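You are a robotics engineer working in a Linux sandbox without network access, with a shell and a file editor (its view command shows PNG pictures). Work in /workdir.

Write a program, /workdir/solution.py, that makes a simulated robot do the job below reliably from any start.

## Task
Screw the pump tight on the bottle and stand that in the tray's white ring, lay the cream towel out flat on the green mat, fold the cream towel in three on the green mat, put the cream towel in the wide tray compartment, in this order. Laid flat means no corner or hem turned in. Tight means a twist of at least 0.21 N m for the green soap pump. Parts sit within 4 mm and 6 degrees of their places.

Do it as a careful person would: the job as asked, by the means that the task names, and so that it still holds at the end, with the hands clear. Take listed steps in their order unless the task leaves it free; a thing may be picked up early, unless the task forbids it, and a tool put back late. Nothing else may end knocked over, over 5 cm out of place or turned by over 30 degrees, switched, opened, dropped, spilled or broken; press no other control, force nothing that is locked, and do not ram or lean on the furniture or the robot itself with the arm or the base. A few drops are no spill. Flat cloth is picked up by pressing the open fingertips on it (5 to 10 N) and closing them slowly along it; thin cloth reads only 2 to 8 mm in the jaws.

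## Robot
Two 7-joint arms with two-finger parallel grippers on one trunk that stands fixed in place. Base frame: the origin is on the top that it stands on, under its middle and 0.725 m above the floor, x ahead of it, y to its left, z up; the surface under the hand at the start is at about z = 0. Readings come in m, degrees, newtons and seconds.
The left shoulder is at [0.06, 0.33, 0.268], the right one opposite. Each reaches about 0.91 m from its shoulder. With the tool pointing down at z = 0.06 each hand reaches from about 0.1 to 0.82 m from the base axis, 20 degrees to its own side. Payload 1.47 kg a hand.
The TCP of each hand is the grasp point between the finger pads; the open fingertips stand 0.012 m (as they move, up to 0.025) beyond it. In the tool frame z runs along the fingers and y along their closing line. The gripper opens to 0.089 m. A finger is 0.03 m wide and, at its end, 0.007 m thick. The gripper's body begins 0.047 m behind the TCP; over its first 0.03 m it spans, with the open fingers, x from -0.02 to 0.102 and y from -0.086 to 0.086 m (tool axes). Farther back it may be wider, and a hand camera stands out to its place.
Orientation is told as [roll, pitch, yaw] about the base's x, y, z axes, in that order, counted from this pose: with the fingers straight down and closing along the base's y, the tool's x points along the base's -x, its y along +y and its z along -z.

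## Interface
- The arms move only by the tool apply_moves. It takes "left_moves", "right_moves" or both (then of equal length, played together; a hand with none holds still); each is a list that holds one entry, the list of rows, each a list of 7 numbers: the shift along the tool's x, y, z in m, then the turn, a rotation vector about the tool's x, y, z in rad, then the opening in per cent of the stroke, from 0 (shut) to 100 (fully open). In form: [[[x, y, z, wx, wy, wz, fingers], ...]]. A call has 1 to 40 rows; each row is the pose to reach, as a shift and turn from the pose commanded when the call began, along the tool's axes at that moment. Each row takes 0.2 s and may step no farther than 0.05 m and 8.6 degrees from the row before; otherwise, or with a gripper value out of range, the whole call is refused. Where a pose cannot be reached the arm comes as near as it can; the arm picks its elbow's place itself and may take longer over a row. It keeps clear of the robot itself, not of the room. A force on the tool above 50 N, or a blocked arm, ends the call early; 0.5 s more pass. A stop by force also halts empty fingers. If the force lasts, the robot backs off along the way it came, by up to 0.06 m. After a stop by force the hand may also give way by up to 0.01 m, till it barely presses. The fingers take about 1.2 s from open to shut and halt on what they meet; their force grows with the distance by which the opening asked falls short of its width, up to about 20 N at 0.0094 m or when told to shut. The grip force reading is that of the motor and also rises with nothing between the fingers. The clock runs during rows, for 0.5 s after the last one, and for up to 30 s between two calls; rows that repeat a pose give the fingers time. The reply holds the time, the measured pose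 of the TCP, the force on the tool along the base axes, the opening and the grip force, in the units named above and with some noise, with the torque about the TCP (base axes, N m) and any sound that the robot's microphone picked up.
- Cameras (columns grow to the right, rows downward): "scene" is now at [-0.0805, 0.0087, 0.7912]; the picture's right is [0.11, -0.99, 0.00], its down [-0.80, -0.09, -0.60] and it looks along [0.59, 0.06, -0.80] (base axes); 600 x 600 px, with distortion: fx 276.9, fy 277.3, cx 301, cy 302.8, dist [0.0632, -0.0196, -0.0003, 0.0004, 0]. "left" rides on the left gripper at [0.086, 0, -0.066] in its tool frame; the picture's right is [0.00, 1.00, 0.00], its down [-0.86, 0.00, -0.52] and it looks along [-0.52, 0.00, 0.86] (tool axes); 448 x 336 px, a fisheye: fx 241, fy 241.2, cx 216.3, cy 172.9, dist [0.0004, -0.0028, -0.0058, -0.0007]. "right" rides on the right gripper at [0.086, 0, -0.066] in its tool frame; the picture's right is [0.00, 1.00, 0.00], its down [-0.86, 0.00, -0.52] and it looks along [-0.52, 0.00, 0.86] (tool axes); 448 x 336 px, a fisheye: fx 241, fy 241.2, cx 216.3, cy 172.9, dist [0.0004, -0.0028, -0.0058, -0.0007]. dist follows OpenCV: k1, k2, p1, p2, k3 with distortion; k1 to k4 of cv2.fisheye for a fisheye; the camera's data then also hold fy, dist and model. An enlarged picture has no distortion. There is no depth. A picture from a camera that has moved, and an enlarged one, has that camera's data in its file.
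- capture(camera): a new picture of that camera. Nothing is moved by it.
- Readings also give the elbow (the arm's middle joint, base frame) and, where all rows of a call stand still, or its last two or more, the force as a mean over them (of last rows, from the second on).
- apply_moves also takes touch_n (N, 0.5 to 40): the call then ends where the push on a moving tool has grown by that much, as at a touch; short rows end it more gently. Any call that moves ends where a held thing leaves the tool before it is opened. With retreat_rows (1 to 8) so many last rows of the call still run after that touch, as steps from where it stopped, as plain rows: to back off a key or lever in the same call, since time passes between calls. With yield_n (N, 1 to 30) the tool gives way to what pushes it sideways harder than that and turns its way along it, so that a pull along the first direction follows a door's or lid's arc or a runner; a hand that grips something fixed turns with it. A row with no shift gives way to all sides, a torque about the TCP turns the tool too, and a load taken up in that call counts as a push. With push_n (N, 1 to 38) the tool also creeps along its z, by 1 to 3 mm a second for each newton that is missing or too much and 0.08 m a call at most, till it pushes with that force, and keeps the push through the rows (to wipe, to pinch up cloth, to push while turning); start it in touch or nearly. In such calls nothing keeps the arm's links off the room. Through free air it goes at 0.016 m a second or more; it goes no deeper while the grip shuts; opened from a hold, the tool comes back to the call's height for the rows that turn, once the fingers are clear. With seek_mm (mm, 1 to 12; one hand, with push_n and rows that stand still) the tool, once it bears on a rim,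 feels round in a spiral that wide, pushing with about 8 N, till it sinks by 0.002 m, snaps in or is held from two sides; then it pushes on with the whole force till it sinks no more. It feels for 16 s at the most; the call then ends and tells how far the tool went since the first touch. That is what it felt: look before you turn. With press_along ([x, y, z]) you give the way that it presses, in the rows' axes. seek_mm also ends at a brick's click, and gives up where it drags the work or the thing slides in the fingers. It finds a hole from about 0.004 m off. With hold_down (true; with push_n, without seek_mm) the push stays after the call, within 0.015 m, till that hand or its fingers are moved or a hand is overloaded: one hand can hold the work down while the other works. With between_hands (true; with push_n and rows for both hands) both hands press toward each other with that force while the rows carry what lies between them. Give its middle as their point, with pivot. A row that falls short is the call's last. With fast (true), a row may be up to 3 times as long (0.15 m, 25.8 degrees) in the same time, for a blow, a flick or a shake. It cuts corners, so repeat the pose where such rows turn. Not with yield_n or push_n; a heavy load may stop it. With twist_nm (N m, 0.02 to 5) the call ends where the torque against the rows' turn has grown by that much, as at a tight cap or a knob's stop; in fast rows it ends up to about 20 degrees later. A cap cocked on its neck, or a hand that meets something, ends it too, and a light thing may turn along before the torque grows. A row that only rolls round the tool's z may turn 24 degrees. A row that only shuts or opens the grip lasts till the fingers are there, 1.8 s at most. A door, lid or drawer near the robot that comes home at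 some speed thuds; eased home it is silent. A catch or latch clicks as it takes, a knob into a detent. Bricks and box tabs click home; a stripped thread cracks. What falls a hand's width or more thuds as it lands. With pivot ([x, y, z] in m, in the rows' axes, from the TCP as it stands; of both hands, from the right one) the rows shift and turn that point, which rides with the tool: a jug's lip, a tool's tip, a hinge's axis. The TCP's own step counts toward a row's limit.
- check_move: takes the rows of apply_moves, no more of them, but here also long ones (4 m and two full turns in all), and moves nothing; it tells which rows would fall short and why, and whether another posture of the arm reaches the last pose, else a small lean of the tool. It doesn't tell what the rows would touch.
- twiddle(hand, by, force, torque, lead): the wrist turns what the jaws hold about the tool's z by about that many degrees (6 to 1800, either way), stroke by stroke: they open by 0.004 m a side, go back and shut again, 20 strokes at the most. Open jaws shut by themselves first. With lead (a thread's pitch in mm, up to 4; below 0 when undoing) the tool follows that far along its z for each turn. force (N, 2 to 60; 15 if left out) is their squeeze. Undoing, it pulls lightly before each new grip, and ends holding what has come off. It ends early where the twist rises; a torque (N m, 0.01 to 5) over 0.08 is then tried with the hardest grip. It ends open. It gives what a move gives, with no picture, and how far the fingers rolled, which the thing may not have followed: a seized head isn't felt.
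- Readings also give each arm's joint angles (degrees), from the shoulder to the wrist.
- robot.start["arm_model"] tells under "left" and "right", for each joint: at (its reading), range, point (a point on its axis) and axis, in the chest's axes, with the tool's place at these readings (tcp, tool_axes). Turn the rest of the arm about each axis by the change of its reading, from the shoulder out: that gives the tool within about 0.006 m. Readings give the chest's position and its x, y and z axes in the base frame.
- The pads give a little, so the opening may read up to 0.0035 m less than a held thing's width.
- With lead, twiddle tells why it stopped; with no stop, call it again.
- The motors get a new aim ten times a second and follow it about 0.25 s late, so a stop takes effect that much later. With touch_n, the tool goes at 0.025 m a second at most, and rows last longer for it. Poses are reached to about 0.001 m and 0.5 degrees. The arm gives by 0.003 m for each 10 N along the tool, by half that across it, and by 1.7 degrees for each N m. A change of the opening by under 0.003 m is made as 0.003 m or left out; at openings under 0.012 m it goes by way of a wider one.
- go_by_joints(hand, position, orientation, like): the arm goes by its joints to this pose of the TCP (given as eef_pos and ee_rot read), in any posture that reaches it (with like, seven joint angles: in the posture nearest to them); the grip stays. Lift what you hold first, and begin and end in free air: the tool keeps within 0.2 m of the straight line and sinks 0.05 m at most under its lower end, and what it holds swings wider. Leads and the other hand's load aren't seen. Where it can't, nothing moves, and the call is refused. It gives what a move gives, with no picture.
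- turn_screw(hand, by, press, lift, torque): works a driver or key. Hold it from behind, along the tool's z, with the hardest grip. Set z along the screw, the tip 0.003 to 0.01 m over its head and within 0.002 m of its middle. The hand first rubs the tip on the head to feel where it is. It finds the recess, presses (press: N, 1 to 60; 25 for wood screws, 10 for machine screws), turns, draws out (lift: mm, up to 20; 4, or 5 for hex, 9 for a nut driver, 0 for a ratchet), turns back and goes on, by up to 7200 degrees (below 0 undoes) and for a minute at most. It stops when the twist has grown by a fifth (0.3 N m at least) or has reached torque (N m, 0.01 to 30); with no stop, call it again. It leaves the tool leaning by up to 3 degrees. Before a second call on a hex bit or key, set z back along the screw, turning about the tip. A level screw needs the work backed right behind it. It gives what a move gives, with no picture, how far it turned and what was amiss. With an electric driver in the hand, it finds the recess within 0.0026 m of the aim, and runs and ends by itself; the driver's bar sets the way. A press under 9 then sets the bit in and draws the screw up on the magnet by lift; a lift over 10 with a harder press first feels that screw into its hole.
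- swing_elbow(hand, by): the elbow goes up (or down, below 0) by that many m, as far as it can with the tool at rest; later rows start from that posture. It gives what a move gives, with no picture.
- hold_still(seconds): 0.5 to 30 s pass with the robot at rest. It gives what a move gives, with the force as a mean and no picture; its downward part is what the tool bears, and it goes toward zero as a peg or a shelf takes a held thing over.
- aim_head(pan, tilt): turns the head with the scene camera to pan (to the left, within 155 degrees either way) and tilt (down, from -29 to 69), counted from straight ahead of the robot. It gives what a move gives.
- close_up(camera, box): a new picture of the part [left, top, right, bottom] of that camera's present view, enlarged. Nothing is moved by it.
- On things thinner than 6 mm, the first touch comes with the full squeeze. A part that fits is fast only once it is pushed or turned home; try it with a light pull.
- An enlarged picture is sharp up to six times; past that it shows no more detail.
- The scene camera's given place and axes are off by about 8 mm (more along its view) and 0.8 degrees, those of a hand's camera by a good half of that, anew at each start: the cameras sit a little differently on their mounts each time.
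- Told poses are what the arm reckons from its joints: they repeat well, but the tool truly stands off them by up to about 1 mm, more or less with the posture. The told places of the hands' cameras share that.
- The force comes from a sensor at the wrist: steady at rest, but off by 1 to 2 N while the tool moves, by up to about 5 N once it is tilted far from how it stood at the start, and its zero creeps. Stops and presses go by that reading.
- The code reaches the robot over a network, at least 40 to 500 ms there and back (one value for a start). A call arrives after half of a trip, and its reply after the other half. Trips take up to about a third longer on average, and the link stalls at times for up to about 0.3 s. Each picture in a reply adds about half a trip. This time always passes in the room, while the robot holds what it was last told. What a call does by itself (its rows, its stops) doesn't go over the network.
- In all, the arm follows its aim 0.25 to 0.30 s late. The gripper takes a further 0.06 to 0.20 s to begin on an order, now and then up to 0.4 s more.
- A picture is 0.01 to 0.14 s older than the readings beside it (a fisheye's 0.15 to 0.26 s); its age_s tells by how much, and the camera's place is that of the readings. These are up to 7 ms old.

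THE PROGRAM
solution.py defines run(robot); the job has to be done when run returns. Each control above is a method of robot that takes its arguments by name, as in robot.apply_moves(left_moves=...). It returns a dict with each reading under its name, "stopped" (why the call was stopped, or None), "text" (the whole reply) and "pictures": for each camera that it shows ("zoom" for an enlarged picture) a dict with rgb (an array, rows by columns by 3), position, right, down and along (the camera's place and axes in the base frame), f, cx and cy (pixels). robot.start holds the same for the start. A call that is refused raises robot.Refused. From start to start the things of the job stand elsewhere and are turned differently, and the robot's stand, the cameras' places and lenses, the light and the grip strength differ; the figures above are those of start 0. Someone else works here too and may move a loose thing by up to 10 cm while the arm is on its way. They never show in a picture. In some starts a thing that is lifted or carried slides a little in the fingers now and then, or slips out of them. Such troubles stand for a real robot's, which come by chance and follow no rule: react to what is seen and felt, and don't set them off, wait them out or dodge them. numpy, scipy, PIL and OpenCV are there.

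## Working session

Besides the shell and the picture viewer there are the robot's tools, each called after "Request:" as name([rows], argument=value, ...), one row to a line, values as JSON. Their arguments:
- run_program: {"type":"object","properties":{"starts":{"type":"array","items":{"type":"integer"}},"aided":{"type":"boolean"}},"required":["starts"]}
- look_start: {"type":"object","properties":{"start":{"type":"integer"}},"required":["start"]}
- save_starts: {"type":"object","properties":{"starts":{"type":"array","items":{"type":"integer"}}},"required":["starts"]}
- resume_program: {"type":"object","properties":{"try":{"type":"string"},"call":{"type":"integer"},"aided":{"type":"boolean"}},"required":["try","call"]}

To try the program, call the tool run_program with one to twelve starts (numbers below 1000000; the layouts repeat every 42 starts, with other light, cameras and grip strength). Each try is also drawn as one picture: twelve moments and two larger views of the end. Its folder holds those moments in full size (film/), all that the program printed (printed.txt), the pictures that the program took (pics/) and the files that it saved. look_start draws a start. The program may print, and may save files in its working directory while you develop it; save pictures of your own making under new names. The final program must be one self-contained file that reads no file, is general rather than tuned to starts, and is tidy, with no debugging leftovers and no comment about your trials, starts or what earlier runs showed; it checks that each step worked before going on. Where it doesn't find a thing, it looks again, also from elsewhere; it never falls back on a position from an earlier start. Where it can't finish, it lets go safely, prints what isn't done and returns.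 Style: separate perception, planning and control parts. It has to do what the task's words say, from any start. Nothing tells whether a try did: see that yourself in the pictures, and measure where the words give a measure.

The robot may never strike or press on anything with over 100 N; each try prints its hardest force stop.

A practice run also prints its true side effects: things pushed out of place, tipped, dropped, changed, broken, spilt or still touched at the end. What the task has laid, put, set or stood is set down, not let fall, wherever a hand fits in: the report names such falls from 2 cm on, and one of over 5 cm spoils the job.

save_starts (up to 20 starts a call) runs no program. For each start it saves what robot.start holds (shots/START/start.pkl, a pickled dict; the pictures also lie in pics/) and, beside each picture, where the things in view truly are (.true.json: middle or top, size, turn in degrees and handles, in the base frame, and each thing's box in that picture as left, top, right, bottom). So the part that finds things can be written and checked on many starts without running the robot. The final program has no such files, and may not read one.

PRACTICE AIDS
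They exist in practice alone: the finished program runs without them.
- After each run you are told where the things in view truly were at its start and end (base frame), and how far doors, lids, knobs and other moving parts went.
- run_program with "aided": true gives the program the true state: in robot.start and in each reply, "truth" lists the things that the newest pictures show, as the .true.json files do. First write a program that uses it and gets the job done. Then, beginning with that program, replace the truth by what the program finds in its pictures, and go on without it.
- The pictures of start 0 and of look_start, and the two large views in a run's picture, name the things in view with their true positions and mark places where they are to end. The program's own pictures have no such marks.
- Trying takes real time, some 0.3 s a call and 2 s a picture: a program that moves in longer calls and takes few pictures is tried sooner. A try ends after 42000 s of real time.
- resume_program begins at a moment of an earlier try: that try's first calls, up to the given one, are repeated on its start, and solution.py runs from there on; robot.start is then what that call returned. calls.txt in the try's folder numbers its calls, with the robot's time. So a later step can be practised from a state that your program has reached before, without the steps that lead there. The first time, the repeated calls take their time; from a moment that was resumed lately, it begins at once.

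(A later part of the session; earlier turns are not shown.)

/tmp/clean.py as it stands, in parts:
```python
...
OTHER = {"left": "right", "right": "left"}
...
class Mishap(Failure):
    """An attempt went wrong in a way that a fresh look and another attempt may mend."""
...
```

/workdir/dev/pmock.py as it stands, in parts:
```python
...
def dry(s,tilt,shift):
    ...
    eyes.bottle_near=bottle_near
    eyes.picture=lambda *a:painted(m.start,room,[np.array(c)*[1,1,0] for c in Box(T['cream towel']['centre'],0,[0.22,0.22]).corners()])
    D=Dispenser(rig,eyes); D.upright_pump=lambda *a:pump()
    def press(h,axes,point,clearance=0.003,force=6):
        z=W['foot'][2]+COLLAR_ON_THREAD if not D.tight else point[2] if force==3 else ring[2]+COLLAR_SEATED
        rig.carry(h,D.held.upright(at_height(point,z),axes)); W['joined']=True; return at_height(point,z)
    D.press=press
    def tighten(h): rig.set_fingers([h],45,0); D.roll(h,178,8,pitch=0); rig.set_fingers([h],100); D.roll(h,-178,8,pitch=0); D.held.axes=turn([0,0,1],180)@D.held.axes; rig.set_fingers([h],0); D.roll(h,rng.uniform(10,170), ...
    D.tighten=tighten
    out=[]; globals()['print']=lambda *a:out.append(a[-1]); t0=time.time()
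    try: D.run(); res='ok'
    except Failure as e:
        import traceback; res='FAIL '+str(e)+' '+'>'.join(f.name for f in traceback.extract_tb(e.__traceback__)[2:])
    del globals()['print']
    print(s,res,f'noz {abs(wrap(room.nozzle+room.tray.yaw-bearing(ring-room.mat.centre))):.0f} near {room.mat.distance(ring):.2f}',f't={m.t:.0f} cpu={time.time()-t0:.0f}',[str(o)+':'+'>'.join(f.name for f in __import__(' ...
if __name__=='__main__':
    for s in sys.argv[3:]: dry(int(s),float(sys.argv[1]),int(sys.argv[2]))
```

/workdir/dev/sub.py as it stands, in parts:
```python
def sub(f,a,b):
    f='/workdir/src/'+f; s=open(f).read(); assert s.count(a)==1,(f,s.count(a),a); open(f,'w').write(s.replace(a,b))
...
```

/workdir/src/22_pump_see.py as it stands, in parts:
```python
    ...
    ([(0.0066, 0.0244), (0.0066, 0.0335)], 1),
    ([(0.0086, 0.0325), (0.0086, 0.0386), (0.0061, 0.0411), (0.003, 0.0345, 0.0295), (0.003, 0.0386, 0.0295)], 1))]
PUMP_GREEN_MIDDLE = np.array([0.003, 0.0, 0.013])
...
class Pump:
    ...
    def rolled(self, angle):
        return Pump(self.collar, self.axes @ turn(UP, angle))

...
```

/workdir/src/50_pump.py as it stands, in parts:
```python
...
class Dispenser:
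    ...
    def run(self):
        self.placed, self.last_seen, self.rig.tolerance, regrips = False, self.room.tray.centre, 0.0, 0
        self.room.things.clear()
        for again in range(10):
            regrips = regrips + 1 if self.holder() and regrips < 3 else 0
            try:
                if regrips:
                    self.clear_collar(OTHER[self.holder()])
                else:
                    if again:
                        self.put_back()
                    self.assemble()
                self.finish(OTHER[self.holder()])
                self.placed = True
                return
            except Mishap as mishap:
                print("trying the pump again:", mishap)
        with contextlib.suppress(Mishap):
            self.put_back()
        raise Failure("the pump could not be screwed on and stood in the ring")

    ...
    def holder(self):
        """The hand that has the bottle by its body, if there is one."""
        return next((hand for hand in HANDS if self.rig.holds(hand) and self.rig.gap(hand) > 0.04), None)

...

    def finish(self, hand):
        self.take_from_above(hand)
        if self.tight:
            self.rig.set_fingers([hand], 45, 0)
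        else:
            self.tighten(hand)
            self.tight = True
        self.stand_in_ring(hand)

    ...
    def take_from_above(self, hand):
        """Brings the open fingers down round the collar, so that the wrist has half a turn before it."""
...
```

```bash
cd /workdir && cat > /tmp/ed2.py <<'EOF'
exec(open('/workdir/dev/sub.py').read())
F='50_pump.py'
sub(F,'self.finish(OTHER[self.holder()])','self.finish()')
sub(F,'''    def finish(self, hand):
        self.take_from_above(hand)
''','''    def finish(self):
        """With the bottle in one hand, the other one tightens the pump and stands the bottle in the ring."""
        if not self.holder():
            raise Mishap("the bottle has slipped")
        hand = OTHER[self.holder()]
        self.take_from_above(hand)
''')
EOF
python3 /tmp/ed2.py; cat dev/pfit.py; cat dev/off.py; (time python3 dev/pfit.py runs/027_*) 2>&1 | cut -c1-220
```

```text
# pfit.py dirs... : replays the pump fits (find, pick, first hold check), also from wrongly rolled guesses
import sys,re,time
exec(open('/workdir/dev/off.py').read())
ang=lambda a,b:np.degrees(np.arccos(np.clip(a@b,-1,1)))
for d in sys.argv[1:]:
    L=open(d+'/log.txt').read().split('\n'); num=lambda l:int(l.split()[0][1:])
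    try:
        i=[k for k,l in enumerate(L) if l.startswith('ENTER find_bottle')][0]; n=num([l for l in L[:i] if 'close_up' in l][-1])
        j=[k for k,l in enumerate(L) if l.startswith('ENTER pick')][0]; e=[k for k,l in enumerate(L) if l.startswith(('LEAVE pick','RAISE pick'))][0]
        pv=[num(l) for l in L[j:e] if 'close_up' in l]; shut=[l for l in L[j:e] if ' apply' in l][-2]
        h=[k for k,l in enumerate(L) if l.startswith('ENTER check_hold')][0]; hv=num(L[h+1])
        p,D=loadc(f'{d}/c{n:03d}.pkl')
    except Exception as x: print(d,'skip',repr(x)); continue
    t0=time.time(); pump=PumpView(p).find(0.005,False); out=f'{d[-12:]} find m{pump.match:.2f} z{pump.stem[2]:.2f} nz{pump.nozzle[2]:.2f} {time.time()-t0:.1f}s'
    V=[PumpView(loadc(f'{d}/c{k:03d}.pkl')[0]) for k in pv]
    def pick(pump):
        for k in (1,2): pump=fit_pump(V[:k],pump,LYING_SPREAD)
        return pump
    best=pick(pump); out+=f' | pick m{best.match:.2f} moved {np.linalg.norm(best.collar-pump.collar)*1000:.1f} {ang(best.stem,pump.stem):.0f} {ang(best.nozzle,pump.nozzle):.0f}'
    T=D['truth'].get('green soap pump')
    if T:
        a=heading(T['yaw']+90); a=a*np.sign(a@best.stem); out+=f" true {((best.collar-T['centre']-0.034*a)*1000).round(1)} {ang(a,best.stem):.1f}"
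    r=[pick(pump.rolled(a)) for a in (90,180)]; out+=' rolled '+' '.join(f'{ang(x.nozzle,best.nozzle):.0f}/{np.linalg.norm(x.collar-best.collar)*1000:.1f}' for x in r)
    m=re.search(r' ([lr]) p=(\[[^]]*\]) r=(\[[^]]*\])',shut); hand={'l':'left','r':'right'}[m[1]]
    held=Held((np.array(eval(m[2])),axes_from_reading(eval(m[3]))),best); held.collar[1]=0
    p,D=loadc(f'{d}/c{hv:03d}.pkl'); v=PumpView(p); pose=D['pose'][hand]; known=held.pump(pose)
    def hold(s):
        for _ in range(2): s=fit_pump([v],s,IN_HAND_SPREAD,pose[1][:,1])
        return s
    b=hold(known); r=[hold(known.rolled(a)) for a in (90,-90)]
    out+=f' | hold m{b.match:.2f} {np.linalg.norm(b.collar-known.collar)*1000:.1f} {ang(b.stem,known.stem):.1f} {ang(b.nozzle,known.nozzle):.0f} rolled '+' '.join(f'{ang(x.nozzle,b.nozzle):.0f}/{ang(x.stem,b.stem):.1f}' for x in r)
    print(out,flush=True)
# offline helper: loads the library
import glob,pickle,json,sys
src=''.join(open(f).read() for f in sorted(glob.glob('/workdir/src/[0-8]*.py')))
exec(compile(src,'lib','exec'),globals())
np.set_printoptions(precision=4,suppress=True,linewidth=200)
def load(s):
    st=pickle.load(open(f'/workdir/shots/{s}/start.pkl','rb')); T={}
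    for f in sorted(glob.glob(f'/workdir/shots/{s}/pics/*.true.json')):
        d=json.load(open(f))
        for t in (d if isinstance(d,list) else d.get('things',d.get('truth',[]))): T[t['name']]=t
    return st,T
def true_room(T):
    room=Room()
    room.mat=Box(T['green mat']['top'],T['green mat']['yaw'],T['green mat']['size'])
    t=T['washstand tray']; room.tray=Box(t['centre'],t['yaw'],t['size'][:2])
    if 'ribbed bottle' in T:
        c=T['ribbed bottle']['centre']; room.things['bottle']=np.array([[c[0],c[1],z,r] for z,r in((0.025,0.028),(0.055,0.028),(0.085,0.018))])
    return room
def why(arm,room,q):
    b=arm.balls(q); radii, elbow, wrist, hand = BALL_RADII, FIRST_ELBOW_BALL, FIRST_WRIST_BALL, FIRST_HAND_BALL
    return dict(wrist_base=ball_gaps(b[:, wrist:], radii[wrist:], b[:, :elbow], radii[:elbow]),
      hand_fore=ball_gaps(b[:, hand:], radii[hand:], b[:, elbow:wrist + 2], radii[elbow:wrist + 2]) + 0.01,
      pole=ball_gaps(b[:, 4:], radii[4:], POLE_BALLS[:, :3], POLE_BALLS[:, 3]),room=room.gap(b),joints=arm.room_in_joints(q))
def loadpic(f,fix=True):
    d=pickle.load(open(f,'rb')); p=Picture(d['pic']); p=Picture(d['pic'],colour_cast([p])); T=d['truth']
    if fix:
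        room=true_room(T); mat,err=calibrate([(d['camera'],p.axes,p)],room.mat); p=corrected(p,p.axes,err[d['camera']])
        ch=turn(UP,room.mat.yaw-mat.yaw); p=p.carried(ch,room.mat.centre-ch@mat.centre)
    return p,T
def draw_outline(o,scale=0.6):
    im=np.clip(o.view.colours*1.4,0,255).astype(np.uint8)[:,:,::-1].copy()
    f=lambda P:tuple(int(round(v)) for v in((np.asarray(P)[:2]-o.view.origin[:2])/o.view.cell)[::-1])
    im[o.unseen]=im[o.unseen]//2+np.array([100,0,0],np.uint8)
    for q in o.points[::2]: cv2.circle(im,f(q),0,(0,255,255),-1)
    for c in o.corners: cv2.line(im,f(c.point),f(c.point+heading(c.inward)*0.025),(0,0,255),2)
    for h in o.hems()[:1]: cv2.line(im,f(h.corners[0].point),f(h.corners[1].point),(0,255,0),1)
    im=im[::-1,::-1].copy(); n=len(im)
    for c in o.corners:
        x,y=f(c.point); cv2.putText(im,f'{c.fault:.1f}',(n-x,n-y),0,0.6,(255,255,255),2)
    return im
def loadc(f):
    d=pickle.load(open(f,'rb')); return Picture(d['pic'],d['cast']),d
def outline_of(f):
    p,D=loadc(f); room=true_room(D['truth']); st,_=load(0)
    class E: pass
    e=E(); e.rig=E(); e.rig.joints=lambda:D['joints']; e.planner=Planner(st,room)
    return Outline(p,room.mat.centre,0.36,Eyes.hidden(e,p,'scene')),D
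def sheet(files,out,size=380,cols=4,half=0.28):
    ims=[]
    for f in files:
        o,D=outline_of(f); im=draw_outline(o); n=len(im); t=D['truth']['cream towel']
        px=lambda c:tuple(int(n-v) for v in((np.array(c)[:2]-o.view.origin[:2])/o.view.cell)[::-1])
        for k,c in enumerate(t['own_corners']): cv2.circle(im,px(c),3,(255,0,255),-1); cv2.putText(im,str(k),(px(c)[0]-14,px(c)[1]+14),0,0.5,(255,0,255),2)
        c=px(o.points.mean(0)); r=int(half/o.view.cell); im=cv2.copyMakeBorder(im,r,r,r,r,cv2.BORDER_CONSTANT)[c[1]:c[1]+2*r,c[0]:c[0]+2*r]
        im=cv2.resize(im,(size,size),interpolation=cv2.INTER_AREA)
        cv2.putText(im,f"{f.split('start')[1][:-4]} {o.share:.2f}/{t['lies_open']}",(3,14),0,0.5,(0,255,255),1); ims.append(im)
    ims+=[np.zeros_like(ims[0])]*(-len(ims)%cols)
    cv2.imwrite(out,np.vstack([np.hstack(ims[i:i+cols]) for i in range(0,len(ims),cols)]))
def outl(f):
    p,D=loadc(f); room=true_room(D['truth']); st,_=load(0)
    class E: pass
    e=E(); e.rig=E(); e.rig.joints=lambda:D['joints']; e.planner=Planner(st,room)
    c=D['truth']['cream towel']['centre']
    return Outline(p,at_height(c,0),0.004,Eyes.hidden(e,p,'scene'),lambda P:(room.mat.distance(P)<0.02)|(room.tray.distance(P)<0)),D
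027_start252 find m0.83 z0.01 nz-0.57 1.6s | pick m0.94 moved 1.9 1 25 rolled 0/0.3 0/0.1 | hold m0.89 2.1 8.5 2 rolled 0/0.0 0/0.0
027_start253 find m0.85 z-0.00 nz-0.52 1.4s | pick m0.95 moved 3.8 1 19 rolled 0/0.0 0/0.0 | hold m0.92 3.0 0.6 3 rolled 0/0.0 0/0.0
027_start257 find m0.86 z-0.00 nz-0.52 1.7s | pick m0.96 moved 3.4 1 20 rolled 0/0.0 0/0.1 | hold m0.92 4.0 1.6 5 rolled 0/0.2 0/0.1
027_start258 find m0.85 z0.00 nz-0.57 1.4s | pick m0.95 moved 4.4 2 25 rolled 0/0.1 0/0.1 | hold m0.82 3.7 3.5 7 rolled 0/0.1 0/0.0
027_start263 find m0.80 z0.01 nz-0.50 1.3s | pick m0.94 moved 5.8 1 20 rolled 0/0.2 0/0.2 | hold m0.89 2.9 5.6 2 rolled 1/0.2 0/0.1
027_start269 find m0.87 z-0.01 nz-0.49 1.7s | pick m0.96 moved 5.0 2 16 rolled 0/0.0 0/0.1 | hold m0.91 4.1 0.9 1 rolled 0/0.0 0/0.1
027_start271 find m0.75 z0.01 nz-0.27 1.4s | pick m0.96 moved 4.7 1 12 rolled 0/0.0 0/0.1 | hold m0.94 4.6 7.0 5 rolled 0/0.0 0/0.0
027_start277 find m0.84 z0.01 nz-0.55 1.4s | pick m0.94 moved 4.6 1 30 rolled 1/1.1 0/1.1 | hold m0.79 3.4 1.5 12 rolled 0/0.1 0/0.1
027_start279 find m0.75 z0.01 nz-0.36 2.2s | pick m0.95 moved 2.8 1 12 rolled 0/0.1 0/0.0 | hold m0.91 3.1 1.1 6 rolled 0/0.0 0/0.0
027_start284 find m0.83 z-0.00 nz-0.56 1.4s | pick m0.93 moved 2.1 1 21 rolled 0/0.1 0/0.2 | hold m0.88 2.8 1.1 2 rolled 0/0.0 0/0.0
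027_start288 find m0.82 z0.01 nz-0.54 1.5s | pick m0.95 moved 1.7 1 21 rolled 0/0.0 0/0.1 | hold m0.91 2.9 8.5 3 rolled 0/0.0 0/0.2
027_start293 find m0.80 z0.01 nz-0.55 1.4s | pick m0.93 moved 1.9 1 24 rolled 0/0.1 0/0.1 | hold m0.93 3.3 0.8 6 rolled 0/0.2 0/0.2

real	1m41.989s
user	1m35.524s
sys	0m1.156s
```

```bash
cd /workdir && cp src/22_pump_see.py /tmp/22_old.py && sed -i 's/(0.003, 0.0345, 0.0295), (0.003, 0.0386, 0.0295)/(0.003, 0.0345, 0.033), (0.003, 0.0386, 0.033)/' src/22_pump_see.py && (python3 dev/pfit.py runs/027_start25* runs/027_start263 runs/027_start269 > /tmp/a.txt & python3 dev/pfit.py runs/027_start27* runs/027_start28* runs/027_start293 > /tmp/b.txt; wait; cat /tmp/a.txt /tmp/b.txt | cut -c1-220)
```

```text
027_start252 find m0.84 z0.01 nz-0.59 1.3s | pick m0.92 moved 2.1 1 25 rolled 0/0.2 0/0.4 | hold m0.87 2.3 8.7 3 rolled 0/0.0 0/0.0
027_start253 find m0.86 z0.00 nz-0.57 1.4s | pick m0.95 moved 4.3 1 21 rolled 0/0.0 0/0.1 | hold m0.91 2.4 1.8 3 rolled 0/0.0 0/0.0
027_start257 find m0.87 z-0.01 nz-0.54 1.6s | pick m0.94 moved 3.9 1 21 rolled 0/0.1 0/0.1 | hold m0.89 3.7 1.5 5 rolled 0/0.2 0/0.1
027_start258 find m0.86 z0.01 nz-0.62 1.6s | pick m0.93 moved 4.8 1 28 rolled 0/0.2 0/0.3 | hold m0.84 4.1 3.6 6 rolled 0/0.2 0/0.0
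027_start263 find m0.80 z0.01 nz-0.51 1.3s | pick m0.92 moved 6.2 2 19 rolled 1/0.1 0/0.1 | hold m0.90 3.0 5.7 1 rolled 0/0.0 0/0.0
027_start269 find m0.88 z-0.01 nz-0.53 1.5s | pick m0.95 moved 5.6 1 18 rolled 0/0.1 0/0.1 | hold m0.88 4.2 1.9 1 rolled 0/0.0 0/0.1
027_start271 find m0.75 z0.01 nz-0.34 1.6s | pick m0.94 moved 5.0 1 13 rolled 0/0.1 1/0.2 | hold m0.92 3.7 7.3 2 rolled 0/0.1 0/0.0
027_start277 find m0.86 z0.01 nz-0.59 1.4s | pick m0.92 moved 5.2 1 31 rolled 0/0.0 0/0.1 | hold m0.78 3.5 2.8 11 rolled 0/0.1 0/0.1
027_start279 find m0.82 z0.01 nz-0.59 1.7s | pick m0.94 moved 3.1 1 26 rolled 0/0.0 1/0.1 | hold m0.90 2.9 1.3 5 rolled 0/0.0 0/0.0
027_start284 find m0.84 z0.00 nz-0.60 1.4s | pick m0.93 moved 2.2 1 22 rolled 0/0.0 0/0.0 | hold m0.85 3.2 2.2 2 rolled 0/0.0 0/0.0
027_start288 find m0.84 z0.01 nz-0.59 1.3s | pick m0.94 moved 2.2 1 23 rolled 0/0.0 1/0.0 | hold m0.91 2.9 8.8 3 rolled 0/0.0 0/0.0
027_start293 find m0.82 z-0.00 nz-0.58 1.5s | pick m0.91 moved 2.5 1 25 rolled 0/0.1 1/0.1 | hold m0.92 3.4 0.6 5 rolled 0/0.1 0/0.3
```

```bash
cd /workdir && cp /tmp/22_old.py src/22_pump_see.py && python3 - <<'EOF'
s=open('/workdir/dev/pmock.py').read()
s=s.replace("    D.tighten=tighten\n","""    D.tighten=tighten
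    import os
    fails=[int(os.environ.get('FAILS',0))]; real_tfa=D.take_from_above
    def tfa(h):
        if fails[0] and fails[0]%2==0: real_tfa(h)
        if fails[0]: fails[0]-=1; raise Mishap('injected')
        if os.environ.get('ROLL'): D.offered=D.offered.rolled(float(os.environ['ROLL']))
        real_tfa(h)
    D.take_from_above=tfa
""")
s=s.replace("[:3],m.short[:2]","[:6],m.short[:2]")
open('/workdir/dev/pmock.py','w').write(s)
EOF
(timeout 560 python3 dev/pmock.py 0 0 0 1 5 11 17 19 27 36 41 13 > /tmp/a.txt 2>&1 & ROLL=90 timeout 560 python3 dev/pmock.py 0 0 19 5 0 11 > /tmp/b.txt 2>&1;  FAILS=2 timeout 300 python3 dev/pmock.py 0 0 19 0 11 >> /tmp/b.txt 2>&1; wait; cat /tmp/a.txt /tmp/b.txt | cut -c1-400)
```

```text
0 ok noz 56 near 0.18 t=91 cpu=5 [] []
1 ok noz 60 near 0.07 t=95 cpu=8 [] []
5 ok noz 66 near 0.06 t=93 cpu=7 [] []
11 ok noz 54 near -0.06 t=94 cpu=4 [] []
17 ok noz 70 near -0.00 t=93 cpu=8 [] []
19 ok noz 45 near -0.09 t=92 cpu=7 [] []
27 ok noz 42 near -0.06 t=91 cpu=5 [] []
36 ok noz 21 near 0.00 t=88 cpu=5 [] []
41 ok noz 43 near -0.03 t=97 cpu=5 [] []
13 ok noz 2 near 0.16 t=102 cpu=5 [] []
19 ok noz 45 near -0.09 t=101 cpu=7 [] []
5 ok noz 66 near 0.06 t=101 cpu=8 [] []
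0 ok noz 56 near 0.18 t=97 cpu=5 [] []
11 ok noz 54 near -0.06 t=99 cpu=4 [] []
19 ok noz 45 near -0.09 t=103 cpu=7 ['injected:', 'injected:'] []
0 ok noz 56 near 0.18 t=104 cpu=5 ['injected:', 'injected:'] []
11 ok noz 46 near -0.06 t=105 cpu=5 ['injected:', 'injected:'] []
```

```bash
cd /workdir && (FAILS=5 timeout 560 python3 dev/pmock.py 0 0 19 0 11 5 36 > /tmp/a.txt 2>&1 & timeout 560 python3 dev/pmock.py 8 1 2 3 4 6 7 8 9 10 12 14 15 16 18 20 21 22 23 24 25 26 28 29 30 31 32 33 34 35 37 38 39 40 > /tmp/b.txt 2>&1; wait; cat /tmp/a.txt /tmp/b.txt | cut -c1-300)
```

```text
19 ok noz 45 near -0.09 t=161 cpu=13 ['injected:', 'injected:', 'injected:', 'injected:', 'injected:'] []
0 ok noz 56 near 0.18 t=165 cpu=10 ['injected:', 'injected:', 'injected:', 'injected:', 'injected:'] []
11 ok noz 66 near -0.06 t=163 cpu=9 ['injected:', 'injected:', 'injected:', 'injected:', 'injected:'] []
5 ok noz 66 near 0.06 t=165 cpu=13 ['injected:', 'injected:', 'injected:', 'injected:', 'injected:'] []
36 ok noz 21 near 0.00 t=167 cpu=11 ['injected:', 'injected:', 'injected:', 'injected:', 'injected:'] []
2 ok noz 67 near 0.14 t=99 cpu=6 [] []
3 ok noz 137 near 0.17 t=96 cpu=7 [] []
4 ok noz 44 near 0.05 t=98 cpu=6 [] []
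6 ok noz 25 near 0.27 t=94 cpu=6 [] []
7 ok noz 156 near 0.21 t=97 cpu=7 [] []
8 ok noz 54 near 0.17 t=94 cpu=6 [] []
9 ok noz 17 near 0.20 t=94 cpu=6 [] []
10 ok noz 50 near 0.04 t=95 cpu=6 [] []
12 ok noz 37 near -0.02 t=129 cpu=6 ['the right arm finds no way:insert>aim_at_neck'] []
14 ok noz 117 near 0.10 t=94 cpu=6 [] []
15 ok noz 121 near 0.22 t=89 cpu=6 [] []
16 ok noz 35 near 0.22 t=99 cpu=6 [] []
18 ok noz 2 near 0.21 t=95 cpu=6 [] []
20 ok noz 32 near 0.14 t=98 cpu=6 [] []
21 ok noz 28 near -0.01 t=90 cpu=6 [] []
22 ok noz 62 near 0.08 t=92 cpu=6 [] []
23 ok noz 34 near 0.18 t=94 cpu=6 [] []
24 ok noz 41 near 0.08 t=98 cpu=6 [] []
25 ok noz 60 near 0.12 t=93 cpu=5 [] []
26 ok noz 60 near 0.01 t=98 cpu=6 [] []
28 ok noz 7 near 0.13 t=97 cpu=7 [] []
29 ok noz 92 near 0.00 t=94 cpu=5 [] []
30 ok noz 55 near 0.01 t=131 cpu=7 ['the right arm finds no way:insert>aim_at_neck'] []
31 ok noz 48 near -0.02 t=93 cpu=7 [] []
32 ok noz 28 near 0.18 t=92 cpu=6 [] []
33 ok noz 52 near -0.00 t=95 cpu=7 [] []
34 ok noz 170 near 0.14 t=98 cpu=7 [] []
35 ok noz 160 near 0.16 t=95 cpu=6 [] []
37 ok noz 3 near 0.19 t=97 cpu=5 [] []
38 ok noz 45 near -0.03 t=103 cpu=6 [] []
39 ok noz 43 near 0.02 t=136 cpu=9 ['the right arm finds no way:insert>aim_at_neck'] []
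40 ok noz 44 near -0.08 t=91 cpu=7 [] []
```

```bash
cd /workdir && cat src/60_towel.py src/62_laundry.py
```

```text
# ---------------------------------------------------------------- the job: the towel

class Cloth:
    """The hands' skills with the towel."""

    def __init__(self, rig, eyes):
        self.rig, self.eyes, self.room, self.chooser = rig, eyes, rig.planner.room, Chooser(rig.planner)
        self.seen = None

    def look(self, around, height):
        """The towel's outline, seen with the arms out of the way."""
        self.rig.rest_both()
        self.seen = self.eyes.find_towel(around, height)
        self.room.clutter.update(self.seen)
        return self.seen

    def still_there(self):
        if self.seen.has_moved(self.eyes.towel(self.seen.around, self.seen.height)):
            raise Mishap("the towel has moved")

    def pinch(self, pinches, push=8):
        """Sets the fingertips of these hands on the cloth, then shuts them slowly along it."""
        rig = self.rig
        if not rig.follow({hand: [pinch.pose(0.055)] for hand, pinch in pinches.items()}, step=0.03,
                          grips={hand: percent(pinch.opening) for hand, pinch in pinches.items()}):
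            raise Mishap("the hands don't get down to the towel")
        for hand, pinch in pinches.items():
            rig.move(hand, pinch.pose(0.008), step=0.004, touch_n=3)
            if "out of reach" in rig.reply["text"] and rig.tips(hand)[2] > pinch.point[2] + 0.016:
                rig.planner.bar(hand, rig.joints()[hand])
                self.room.misses = self.room.misses + [pinch.point]
                raise Mishap(f"the {hand} hand doesn't get down to the towel")
        for hand in pinches:
            for _ in range(3):
                grips = np.linspace(percent(rig.gap(hand)), 0, 2 + int(rig.gap(hand) / 0.016))
                if rig.set_fingers([hand], *[grips[0]] * 3, *grips, push_n=push, press_along=(rig.pose(hand)[1].T @ -UP).tolist()):
                    break
        rig.follow({hand: [(rig.pose(hand)[0] + UP * 0.008, rig.pose(hand)[1])] for hand in pinches})
        missed = [pinch.point for hand, pinch in pinches.items() if not rig.holds(hand)]
        self.room.misses = self.room.misses + missed if missed else []
        if missed:
            raise Mishap("the fingers closed on nothing")

    def let_go(self, hands, grip=50):
        rig = self.rig
        rig.set_fingers(hands, grip)
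        rig.follow({hand: [(rig.pose(hand)[0] + UP * 0.08, rig.pose(hand)[1])] for hand in hands}, step=0.025)

    def carry(self, scripts, **options):
        """Moves hands that must get through and keep their hold on the cloth."""
        if not self.rig.follow(scripts, **options) or not all(map(self.rig.holds, scripts)):
            raise Mishap(self.rig.stopped() or "the towel was lost or a pose was out of reach")

    def take(self, plans, pinches):
        """Brings the hands over their places, one after the other, and pinches."""
        for hand in pinches:
            self.rig.begin(hand, [plans[hand]], check=False)
        if len(pinches) > 1:
            if not self.rig.in_reach({hand: plans[hand].poses[1:] for hand in HANDS}):
                for hand in HANDS:
                    self.rig.planner.bar(hand, plans[hand].joints[0])
                raise Mishap("the arms would be in each other's way")
            self.still_there()
        self.pinch(pinches)

    def stretch(self, limit):
        """Draws the hands apart until the cloth is taut; gives the distance between the fingertips."""
        rig = self.rig
        between = rig.tips("left") - rig.tips("right")
        more = unit(between) * (limit - np.linalg.norm(between)) / 2
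        rig.follow({hand: [(rig.pose(hand)[0] + more * SIDE[hand], rig.pose(hand)[1])] for hand in HANDS}, step=0.004, touch_n=3)
        return float(np.linalg.norm(rig.tips("left") - rig.tips("right")))

    def lay(self, lay, plans, widest):
        """Lifts the towel with both hands, draws it taut and lays it down."""
        self.carry({hand: plans[hand].poses[2:-3] for hand in HANDS}, step=0.035, smooth=True)
        wider = lay.site.along * (self.stretch(widest) - 0.002 - lay.span) / 2
        poses = {hand: [(position + wider * SIDE[hand], axes) for position, axes in plans[hand].poses[-3:]] for hand in HANDS}
        self.carry({hand: poses[hand][:2] for hand in HANDS}, step=0.02, smooth=True)
        by_tray = {hand: self.room.tray.distance(poses[hand][2][0] + poses[hand][2][1][:, 2] * FINGER_REACH) < 0.036 for hand in HANDS}
        self.carry({hand: [(poses[hand][2][0] + UP * TRAY_HEIGHT * by_tray[hand], poses[hand][2][1])] for hand in HANDS}, step=0.01)
        self.let_go(HANDS)

    def slide_tray(self, goal):
        """Takes the tray by a wall, slides it towards a goal and looks where it is; False if it wasn't taken."""
        rig = self.rig
        ways = tray_slides(self.room, goal, self.seen)
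        found = self.chooser.one([(0.0, None, hand, lambda: ways) for hand in HANDS], rig.joints())
        if not found:
            return False
        hand, taken = found[1], False
        plan = rig.begin(hand, found[2])
        pinch = ways[plan.index].pinch
        rig.carry(hand, pinch.pose(0.04), step=0.02, grip=percent(pinch.opening), rest=2)
        if rig.move(hand, plan.poses[1], step=0.004, touch_n=4):
            rig.set_fingers([hand], 20, 10, 0)
            taken = rig.holds(hand)
        if taken:
            rig.move(hand, plan.poses[2], step=0.004, step_angle=1.5, touch_n=20)
        self.let_go([hand], 35)
        rig.rest_both()
        self.eyes.follow_tray(0.0)
        return taken

    def make_room(self):
        """Moves the tray a little aside where the flat towel would hardly fit beside it, and back where that was too far."""
        room = self.room
        home, goal = room.tray, roomier_tray(room)
        for _ in range(3):
            if not (goal and self.slide_tray(goal)) or np.linalg.norm(room.tray.centre - home.centre) < TRAY_SLIDE + 0.005:
                return
            goal = Box(goal.centre, room.tray.yaw, TRAY_SIZE)

    def homes(self):
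        """The best sites (cost, box) for the flat towel, rated also by how well the arms can fold it there."""
        rated = []
        for cost, site in Sites(self.room, 0.025).best(TOWEL_SIZE)[:4]:
            ends = [folds(self.room, box, [Corner(point, 0.0) for point in box.corners()], FIRST_FLAP, LAYER)
                    for box in (site, site.facing(site.yaw + 180))]
            chosen = [self.chooser.two(choices, dict.fromkeys(HANDS, REST_POSTURE)) for choices in ends]
            rated.append((1.5 * cost - 0.6 * min(found[1]["left"].merit if found else -10.0 for found in chosen), site))
        least = min(cost for cost, _ in rated)
        return [(cost - least, site) for cost, site in rated if cost < least + 4]

    def lay_by_hem(self, sites, places, hems):
        """Lays the towel out by one of the hems; gives the lay, that hem and the face that is up, or None if the arms can't."""
        chosen = self.chooser.two([choice for hem in hems for choice in hem_lays(self.room, sites, places, hem)], self.rig.joints())
        if not chosen:
            return None
        (lay, hem, face), plans, pinches = chosen
        self.take(plans, pinches)
        self.lay(lay, plans, hem.length - 2 * SIDE_INSET + 0.02)
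        return lay, hem, face

    def lay_by_diagonal(self, sites, corner):
        """Trails the towel from a corner, takes the corner that trails last, and lays it doubled; gives that corner, or None."""
        rig = self.rig
        found = self.chooser.one(trails(self.room, sites, corner), rig.joints())
        if not found:
            return None
        trail, hand, plans, ways = found
        plan = rig.begin(hand, plans)
        held, tail, chosen = ways[plan.index].pinch, corner, None
        self.still_there()
        self.pinch({hand: held})
        self.carry({hand: plan.poses[2:4]}, step=0.035, smooth=True, rest=3)
        self.carry({hand: plan.poses[4:6]}, step=0.02, smooth=True)
        trailed = self.eyes.towel(trail.site.centre)
        if len(trailed.points):
            tail = trailed.far_end(at_height(rig.pose(hand)[0], 0.0), -trail.aside)
            if trail.is_whole(tail.point):
                chosen = self.chooser.two(diagonal_lays(self.room, sites, trail, held, rig.pose(hand), tail), rig.joints(), [hand])
        if chosen:
            self.take(*chosen[1:])
            self.lay(*chosen[:2], DIAGONAL_SPAN)
        else:
            top, axes = plan.poses[3]
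            self.carry({hand: [(top, axes), (at_height(top, 0.33), axes), plan.poses[6]]}, step=0.03, smooth=True)
            self.let_go([hand])
            self.chooser.doubt += 0.5
        return tail

    def fold(self, boxes, flap, below):
        """Turns a flap over from the hardest of the ends that the boxes face, and gives that box; None unless the arms can do them all."""
        options = [self.chooser.two(folds(self.room, box, self.seen.tips(box), flap, below), self.rig.joints()) for box in boxes]
        if not all(options):
            return None
        box, plans, pinches = min(options, key=lambda option: option[1]["left"].merit)
        self.take(plans, pinches)
        self.carry({hand: plans[hand].poses[2:-2] for hand in HANDS}, step=0.015, step_angle=5)
        self.rig.set_fingers(HANDS, 25)
        self.rig.follow({hand: plans[hand].poses[-2:] for hand in HANDS}, step=0.012)
        return box

    def stow(self, packet):
        """Carries the folded towel into the compartment; False if no arm can."""
        ways = stow_ways(self.room, packet)
        found = self.chooser.one([(0.0, packet, hand, lambda: ways) for hand in HANDS], self.rig.joints())
        if not found:
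            return False
        hand = found[1]
        plan = self.rig.begin(hand, found[2])
        self.still_there()
        self.pinch({hand: ways[plan.index].pinch}, 10)
        self.carry({hand: plan.poses[2:4]}, step=0.02, smooth=True)
        self.carry({hand: plan.poses[4:5]}, step=0.022, step_angle=5, smooth=True, rest=8)
        self.carry({hand: plan.poses[5:-1]}, step=0.012)
        self.rig.set_fingers([hand], 55)
        self.rig.move(hand, plan.poses[-1], step=0.02)
        return True

    def free_hands(self):
        """Lowers the towel onto the mat if it is held, and lets go."""
        rig = self.rig
        self.chooser.doubt += 0.7
        holding = {hand: rig.pose(hand) for hand in HANDS if rig.holds(hand)}
        middle = np.mean([pose[0] for pose in holding.values()], 0) if holding else np.zeros(3)
        if middle[2] > 0.2:
            home = at_height(Sites(self.room, 0.05).best(DOUBLED_SIZE)[0][1].centre - middle, 0.0)
            rig.follow({hand: [(position + home, axes)] for hand, (position, axes) in holding.items()}, step=0.025, smooth=True)
        if middle[2] > 0.07:
            rig.follow({hand: [(at_height(rig.pose(hand)[0], 0.06), rig.pose(hand)[1])] for hand in holding}, step=0.025)
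        low = [hand for hand in HANDS if rig.pose(hand)[0][2] < 0.3 or hand in holding]
        if low:
            self.let_go(low)


class Laundry:
    """Lays the towel out, folds it in three and stows it; each step begins with a look at what the last one left."""

    def __init__(self, cloth):
        self.cloth, self.room = cloth, cloth.room
        self.folds, self.lays, self.stalls, self.carries, self.best_share = 0, 0, 0, 0, 0.0
        self.open_end = self.tail = self.homes = self.tray = None
        self.tried = []         # the outward bearings of the hems that have been held since the towel last opened further
        self.stowed = False

    def run(self, watch):
        """`watch` is called before each step, to see that the earlier work still holds."""
        self.room.clutter = Clutter(self.room.mat, self.room.tray, self.cloth.eyes.overviews)
        for _ in range(32):
            try:
                watch()
                self.cloth.rig.tolerance = 0.012
                self.prepare()
                self.step()
                if self.stowed:
                    return
            except Mishap as mishap:
                print("trying the towel again:", mishap)
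                self.cloth.free_hands()
        raise Failure("the towel could not be laid flat, folded and stowed")

    def undone(self):
        return (["laying the towel flat"] * (self.folds == 0) + ["folding it in three"] * (self.folds < 2)
                + ["putting it in the tray"] * (not self.stowed))

    def prepare(self):
        """Makes room for the flat towel, once, and settles where it may lie, again whenever the tray has moved."""
        if self.tray is None:
            self.cloth.look(self.room.mat.centre, LAYER)
            self.cloth.eyes.follow_tray()
            self.tray = self.room.tray
            self.cloth.make_room()
        if self.homes is None or self.tray is not self.room.tray:
            self.homes, self.tray = self.cloth.homes(), self.room.tray

    def step(self):
        """Does what is next, until the folded towel is seen to lie in the compartment."""
        room, carried = self.room, self.carries > 0
        seen = self.cloth.look((compartment(room.tray) if carried else room.mat).centre,
                               LAYER * (0.7 + 0.6 * self.folds) + TRAY_FLOOR * carried)
        box = self.folded_box(seen)
        if self.folds == 2:
            self.cloth.eyes.follow_tray()
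            smooth = seen.share > 0.32 or self.carries > 2
            self.stowed = carried and smooth and compartment(room.tray).distance(seen.points).max() < 0.012
            self.carries += 1
            if not (self.stowed or self.cloth.stow(box)):
                raise Failure("the folded towel can't be carried to the tray")
            return
        self.carries = 0
        if self.folds == 1:
            folded = self.cloth.fold([box], box.size[0] / 2, 2 * LAYER)
        else:
            folded = self.lies_flat(seen) and self.cloth.fold([box, box.facing(box.yaw + 180)], FIRST_FLAP, LAYER)
        if folded:
            self.folds, self.open_end, self.cloth.chooser.doubt = self.folds + 1, folded.yaw + 180, 0.0
            self.stalls, self.best_share, self.tried = 0, 0.0, [folded.yaw]
        else:
            self.folds = 0
            self.spread(seen)

    def folded_box(self, seen):
        """The rectangle that the towel fills; folds that don't show as they should no longer count."""
        box = seen.rectangle()
        filled = seen.share * TOWEL_SIZE.prod() / box.size.prod() > 0.88
        if self.folds == 2 and not (filled and np.all(np.abs(box.size - [0.265, 0.143]) < [0.025, 0.025])):
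            self.folds, self.open_end = 1, self.open_end + 180
        if self.folds == 1:
            facing = box.facing(self.open_end)
            if filled and np.all(np.abs(facing.size - [0.279, 0.262]) < [0.025, 0.025]):
                return facing
            self.folds = 0
        return box

    def lies_flat(self, seen):
        box, sites = seen.rectangle(), Sites(self.room, 0.025)
        full = Box(box.centre, box.yaw, TOWEL_SIZE)
        return (seen.share > 0.95 and seen.shortfall(full) < min(0.012 + 0.001 * self.lays, 0.018)
                and sites.cost(full) < min(sites.cost(home) for _, home in self.homes) + 8 + 2 * self.lays)

    def spread(self, seen):
        """Does the one thing that is likeliest to bring the towel nearer to lying flat."""
        cloth, loose = self.cloth, Sites(self.room, 0.05)
        if seen.share > min(self.best_share + 0.03, 0.93):
            self.stalls, self.tried = 0, self.tried[-1:]
        else:
            self.stalls += 1
        self.best_share = max(self.best_share, seen.share)
        hems = seen.hems() if self.stalls < (2 if seen.share < 0.8 else 4) and seen.share > 0.4 else []
        for hem in hems:
            hem.fault += 5 * sum(abs(wrap(bearing(hem.outward) - tried)) < 40 for tried in self.tried)
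        elsewhere = [(cost + (5 if seen.share > DOUBLED_SHARE else 1), site) for cost, site in loose.best(TOWEL_SIZE)
                     if all(abs(wrap(site.yaw - home.yaw, 180)) > 10 for _, home in self.homes)]
        laid = cloth.lay_by_hem(loose, self.homes + elsewhere, sorted(hems, key=lambda hem: hem.fault)[:3])
        if laid:
            lay, hem, face = laid
            self.tried = [bearing(lay.onward) + face * (tried - bearing(hem.outward)) for tried in self.tried] + [bearing(lay.onward)]
            self.lays += seen.share > 0.9
            return
        self.stalls, self.best_share, self.tried = 0, 0.0, []
        cloth.chooser.doubt += 0.5 * bool(hems)
        tail = self.tail and seen.share < 0.5 and not self.room.misses and seen.nearest(self.tail.point, 0.02)
        for corner in ([tail] if tail else []) + seen.best_corners(self.room.misses)[:4]:
            self.tail = cloth.lay_by_diagonal(loose, corner)
            if self.tail:
                return
        raise Failure("the towel is out of reach")
```

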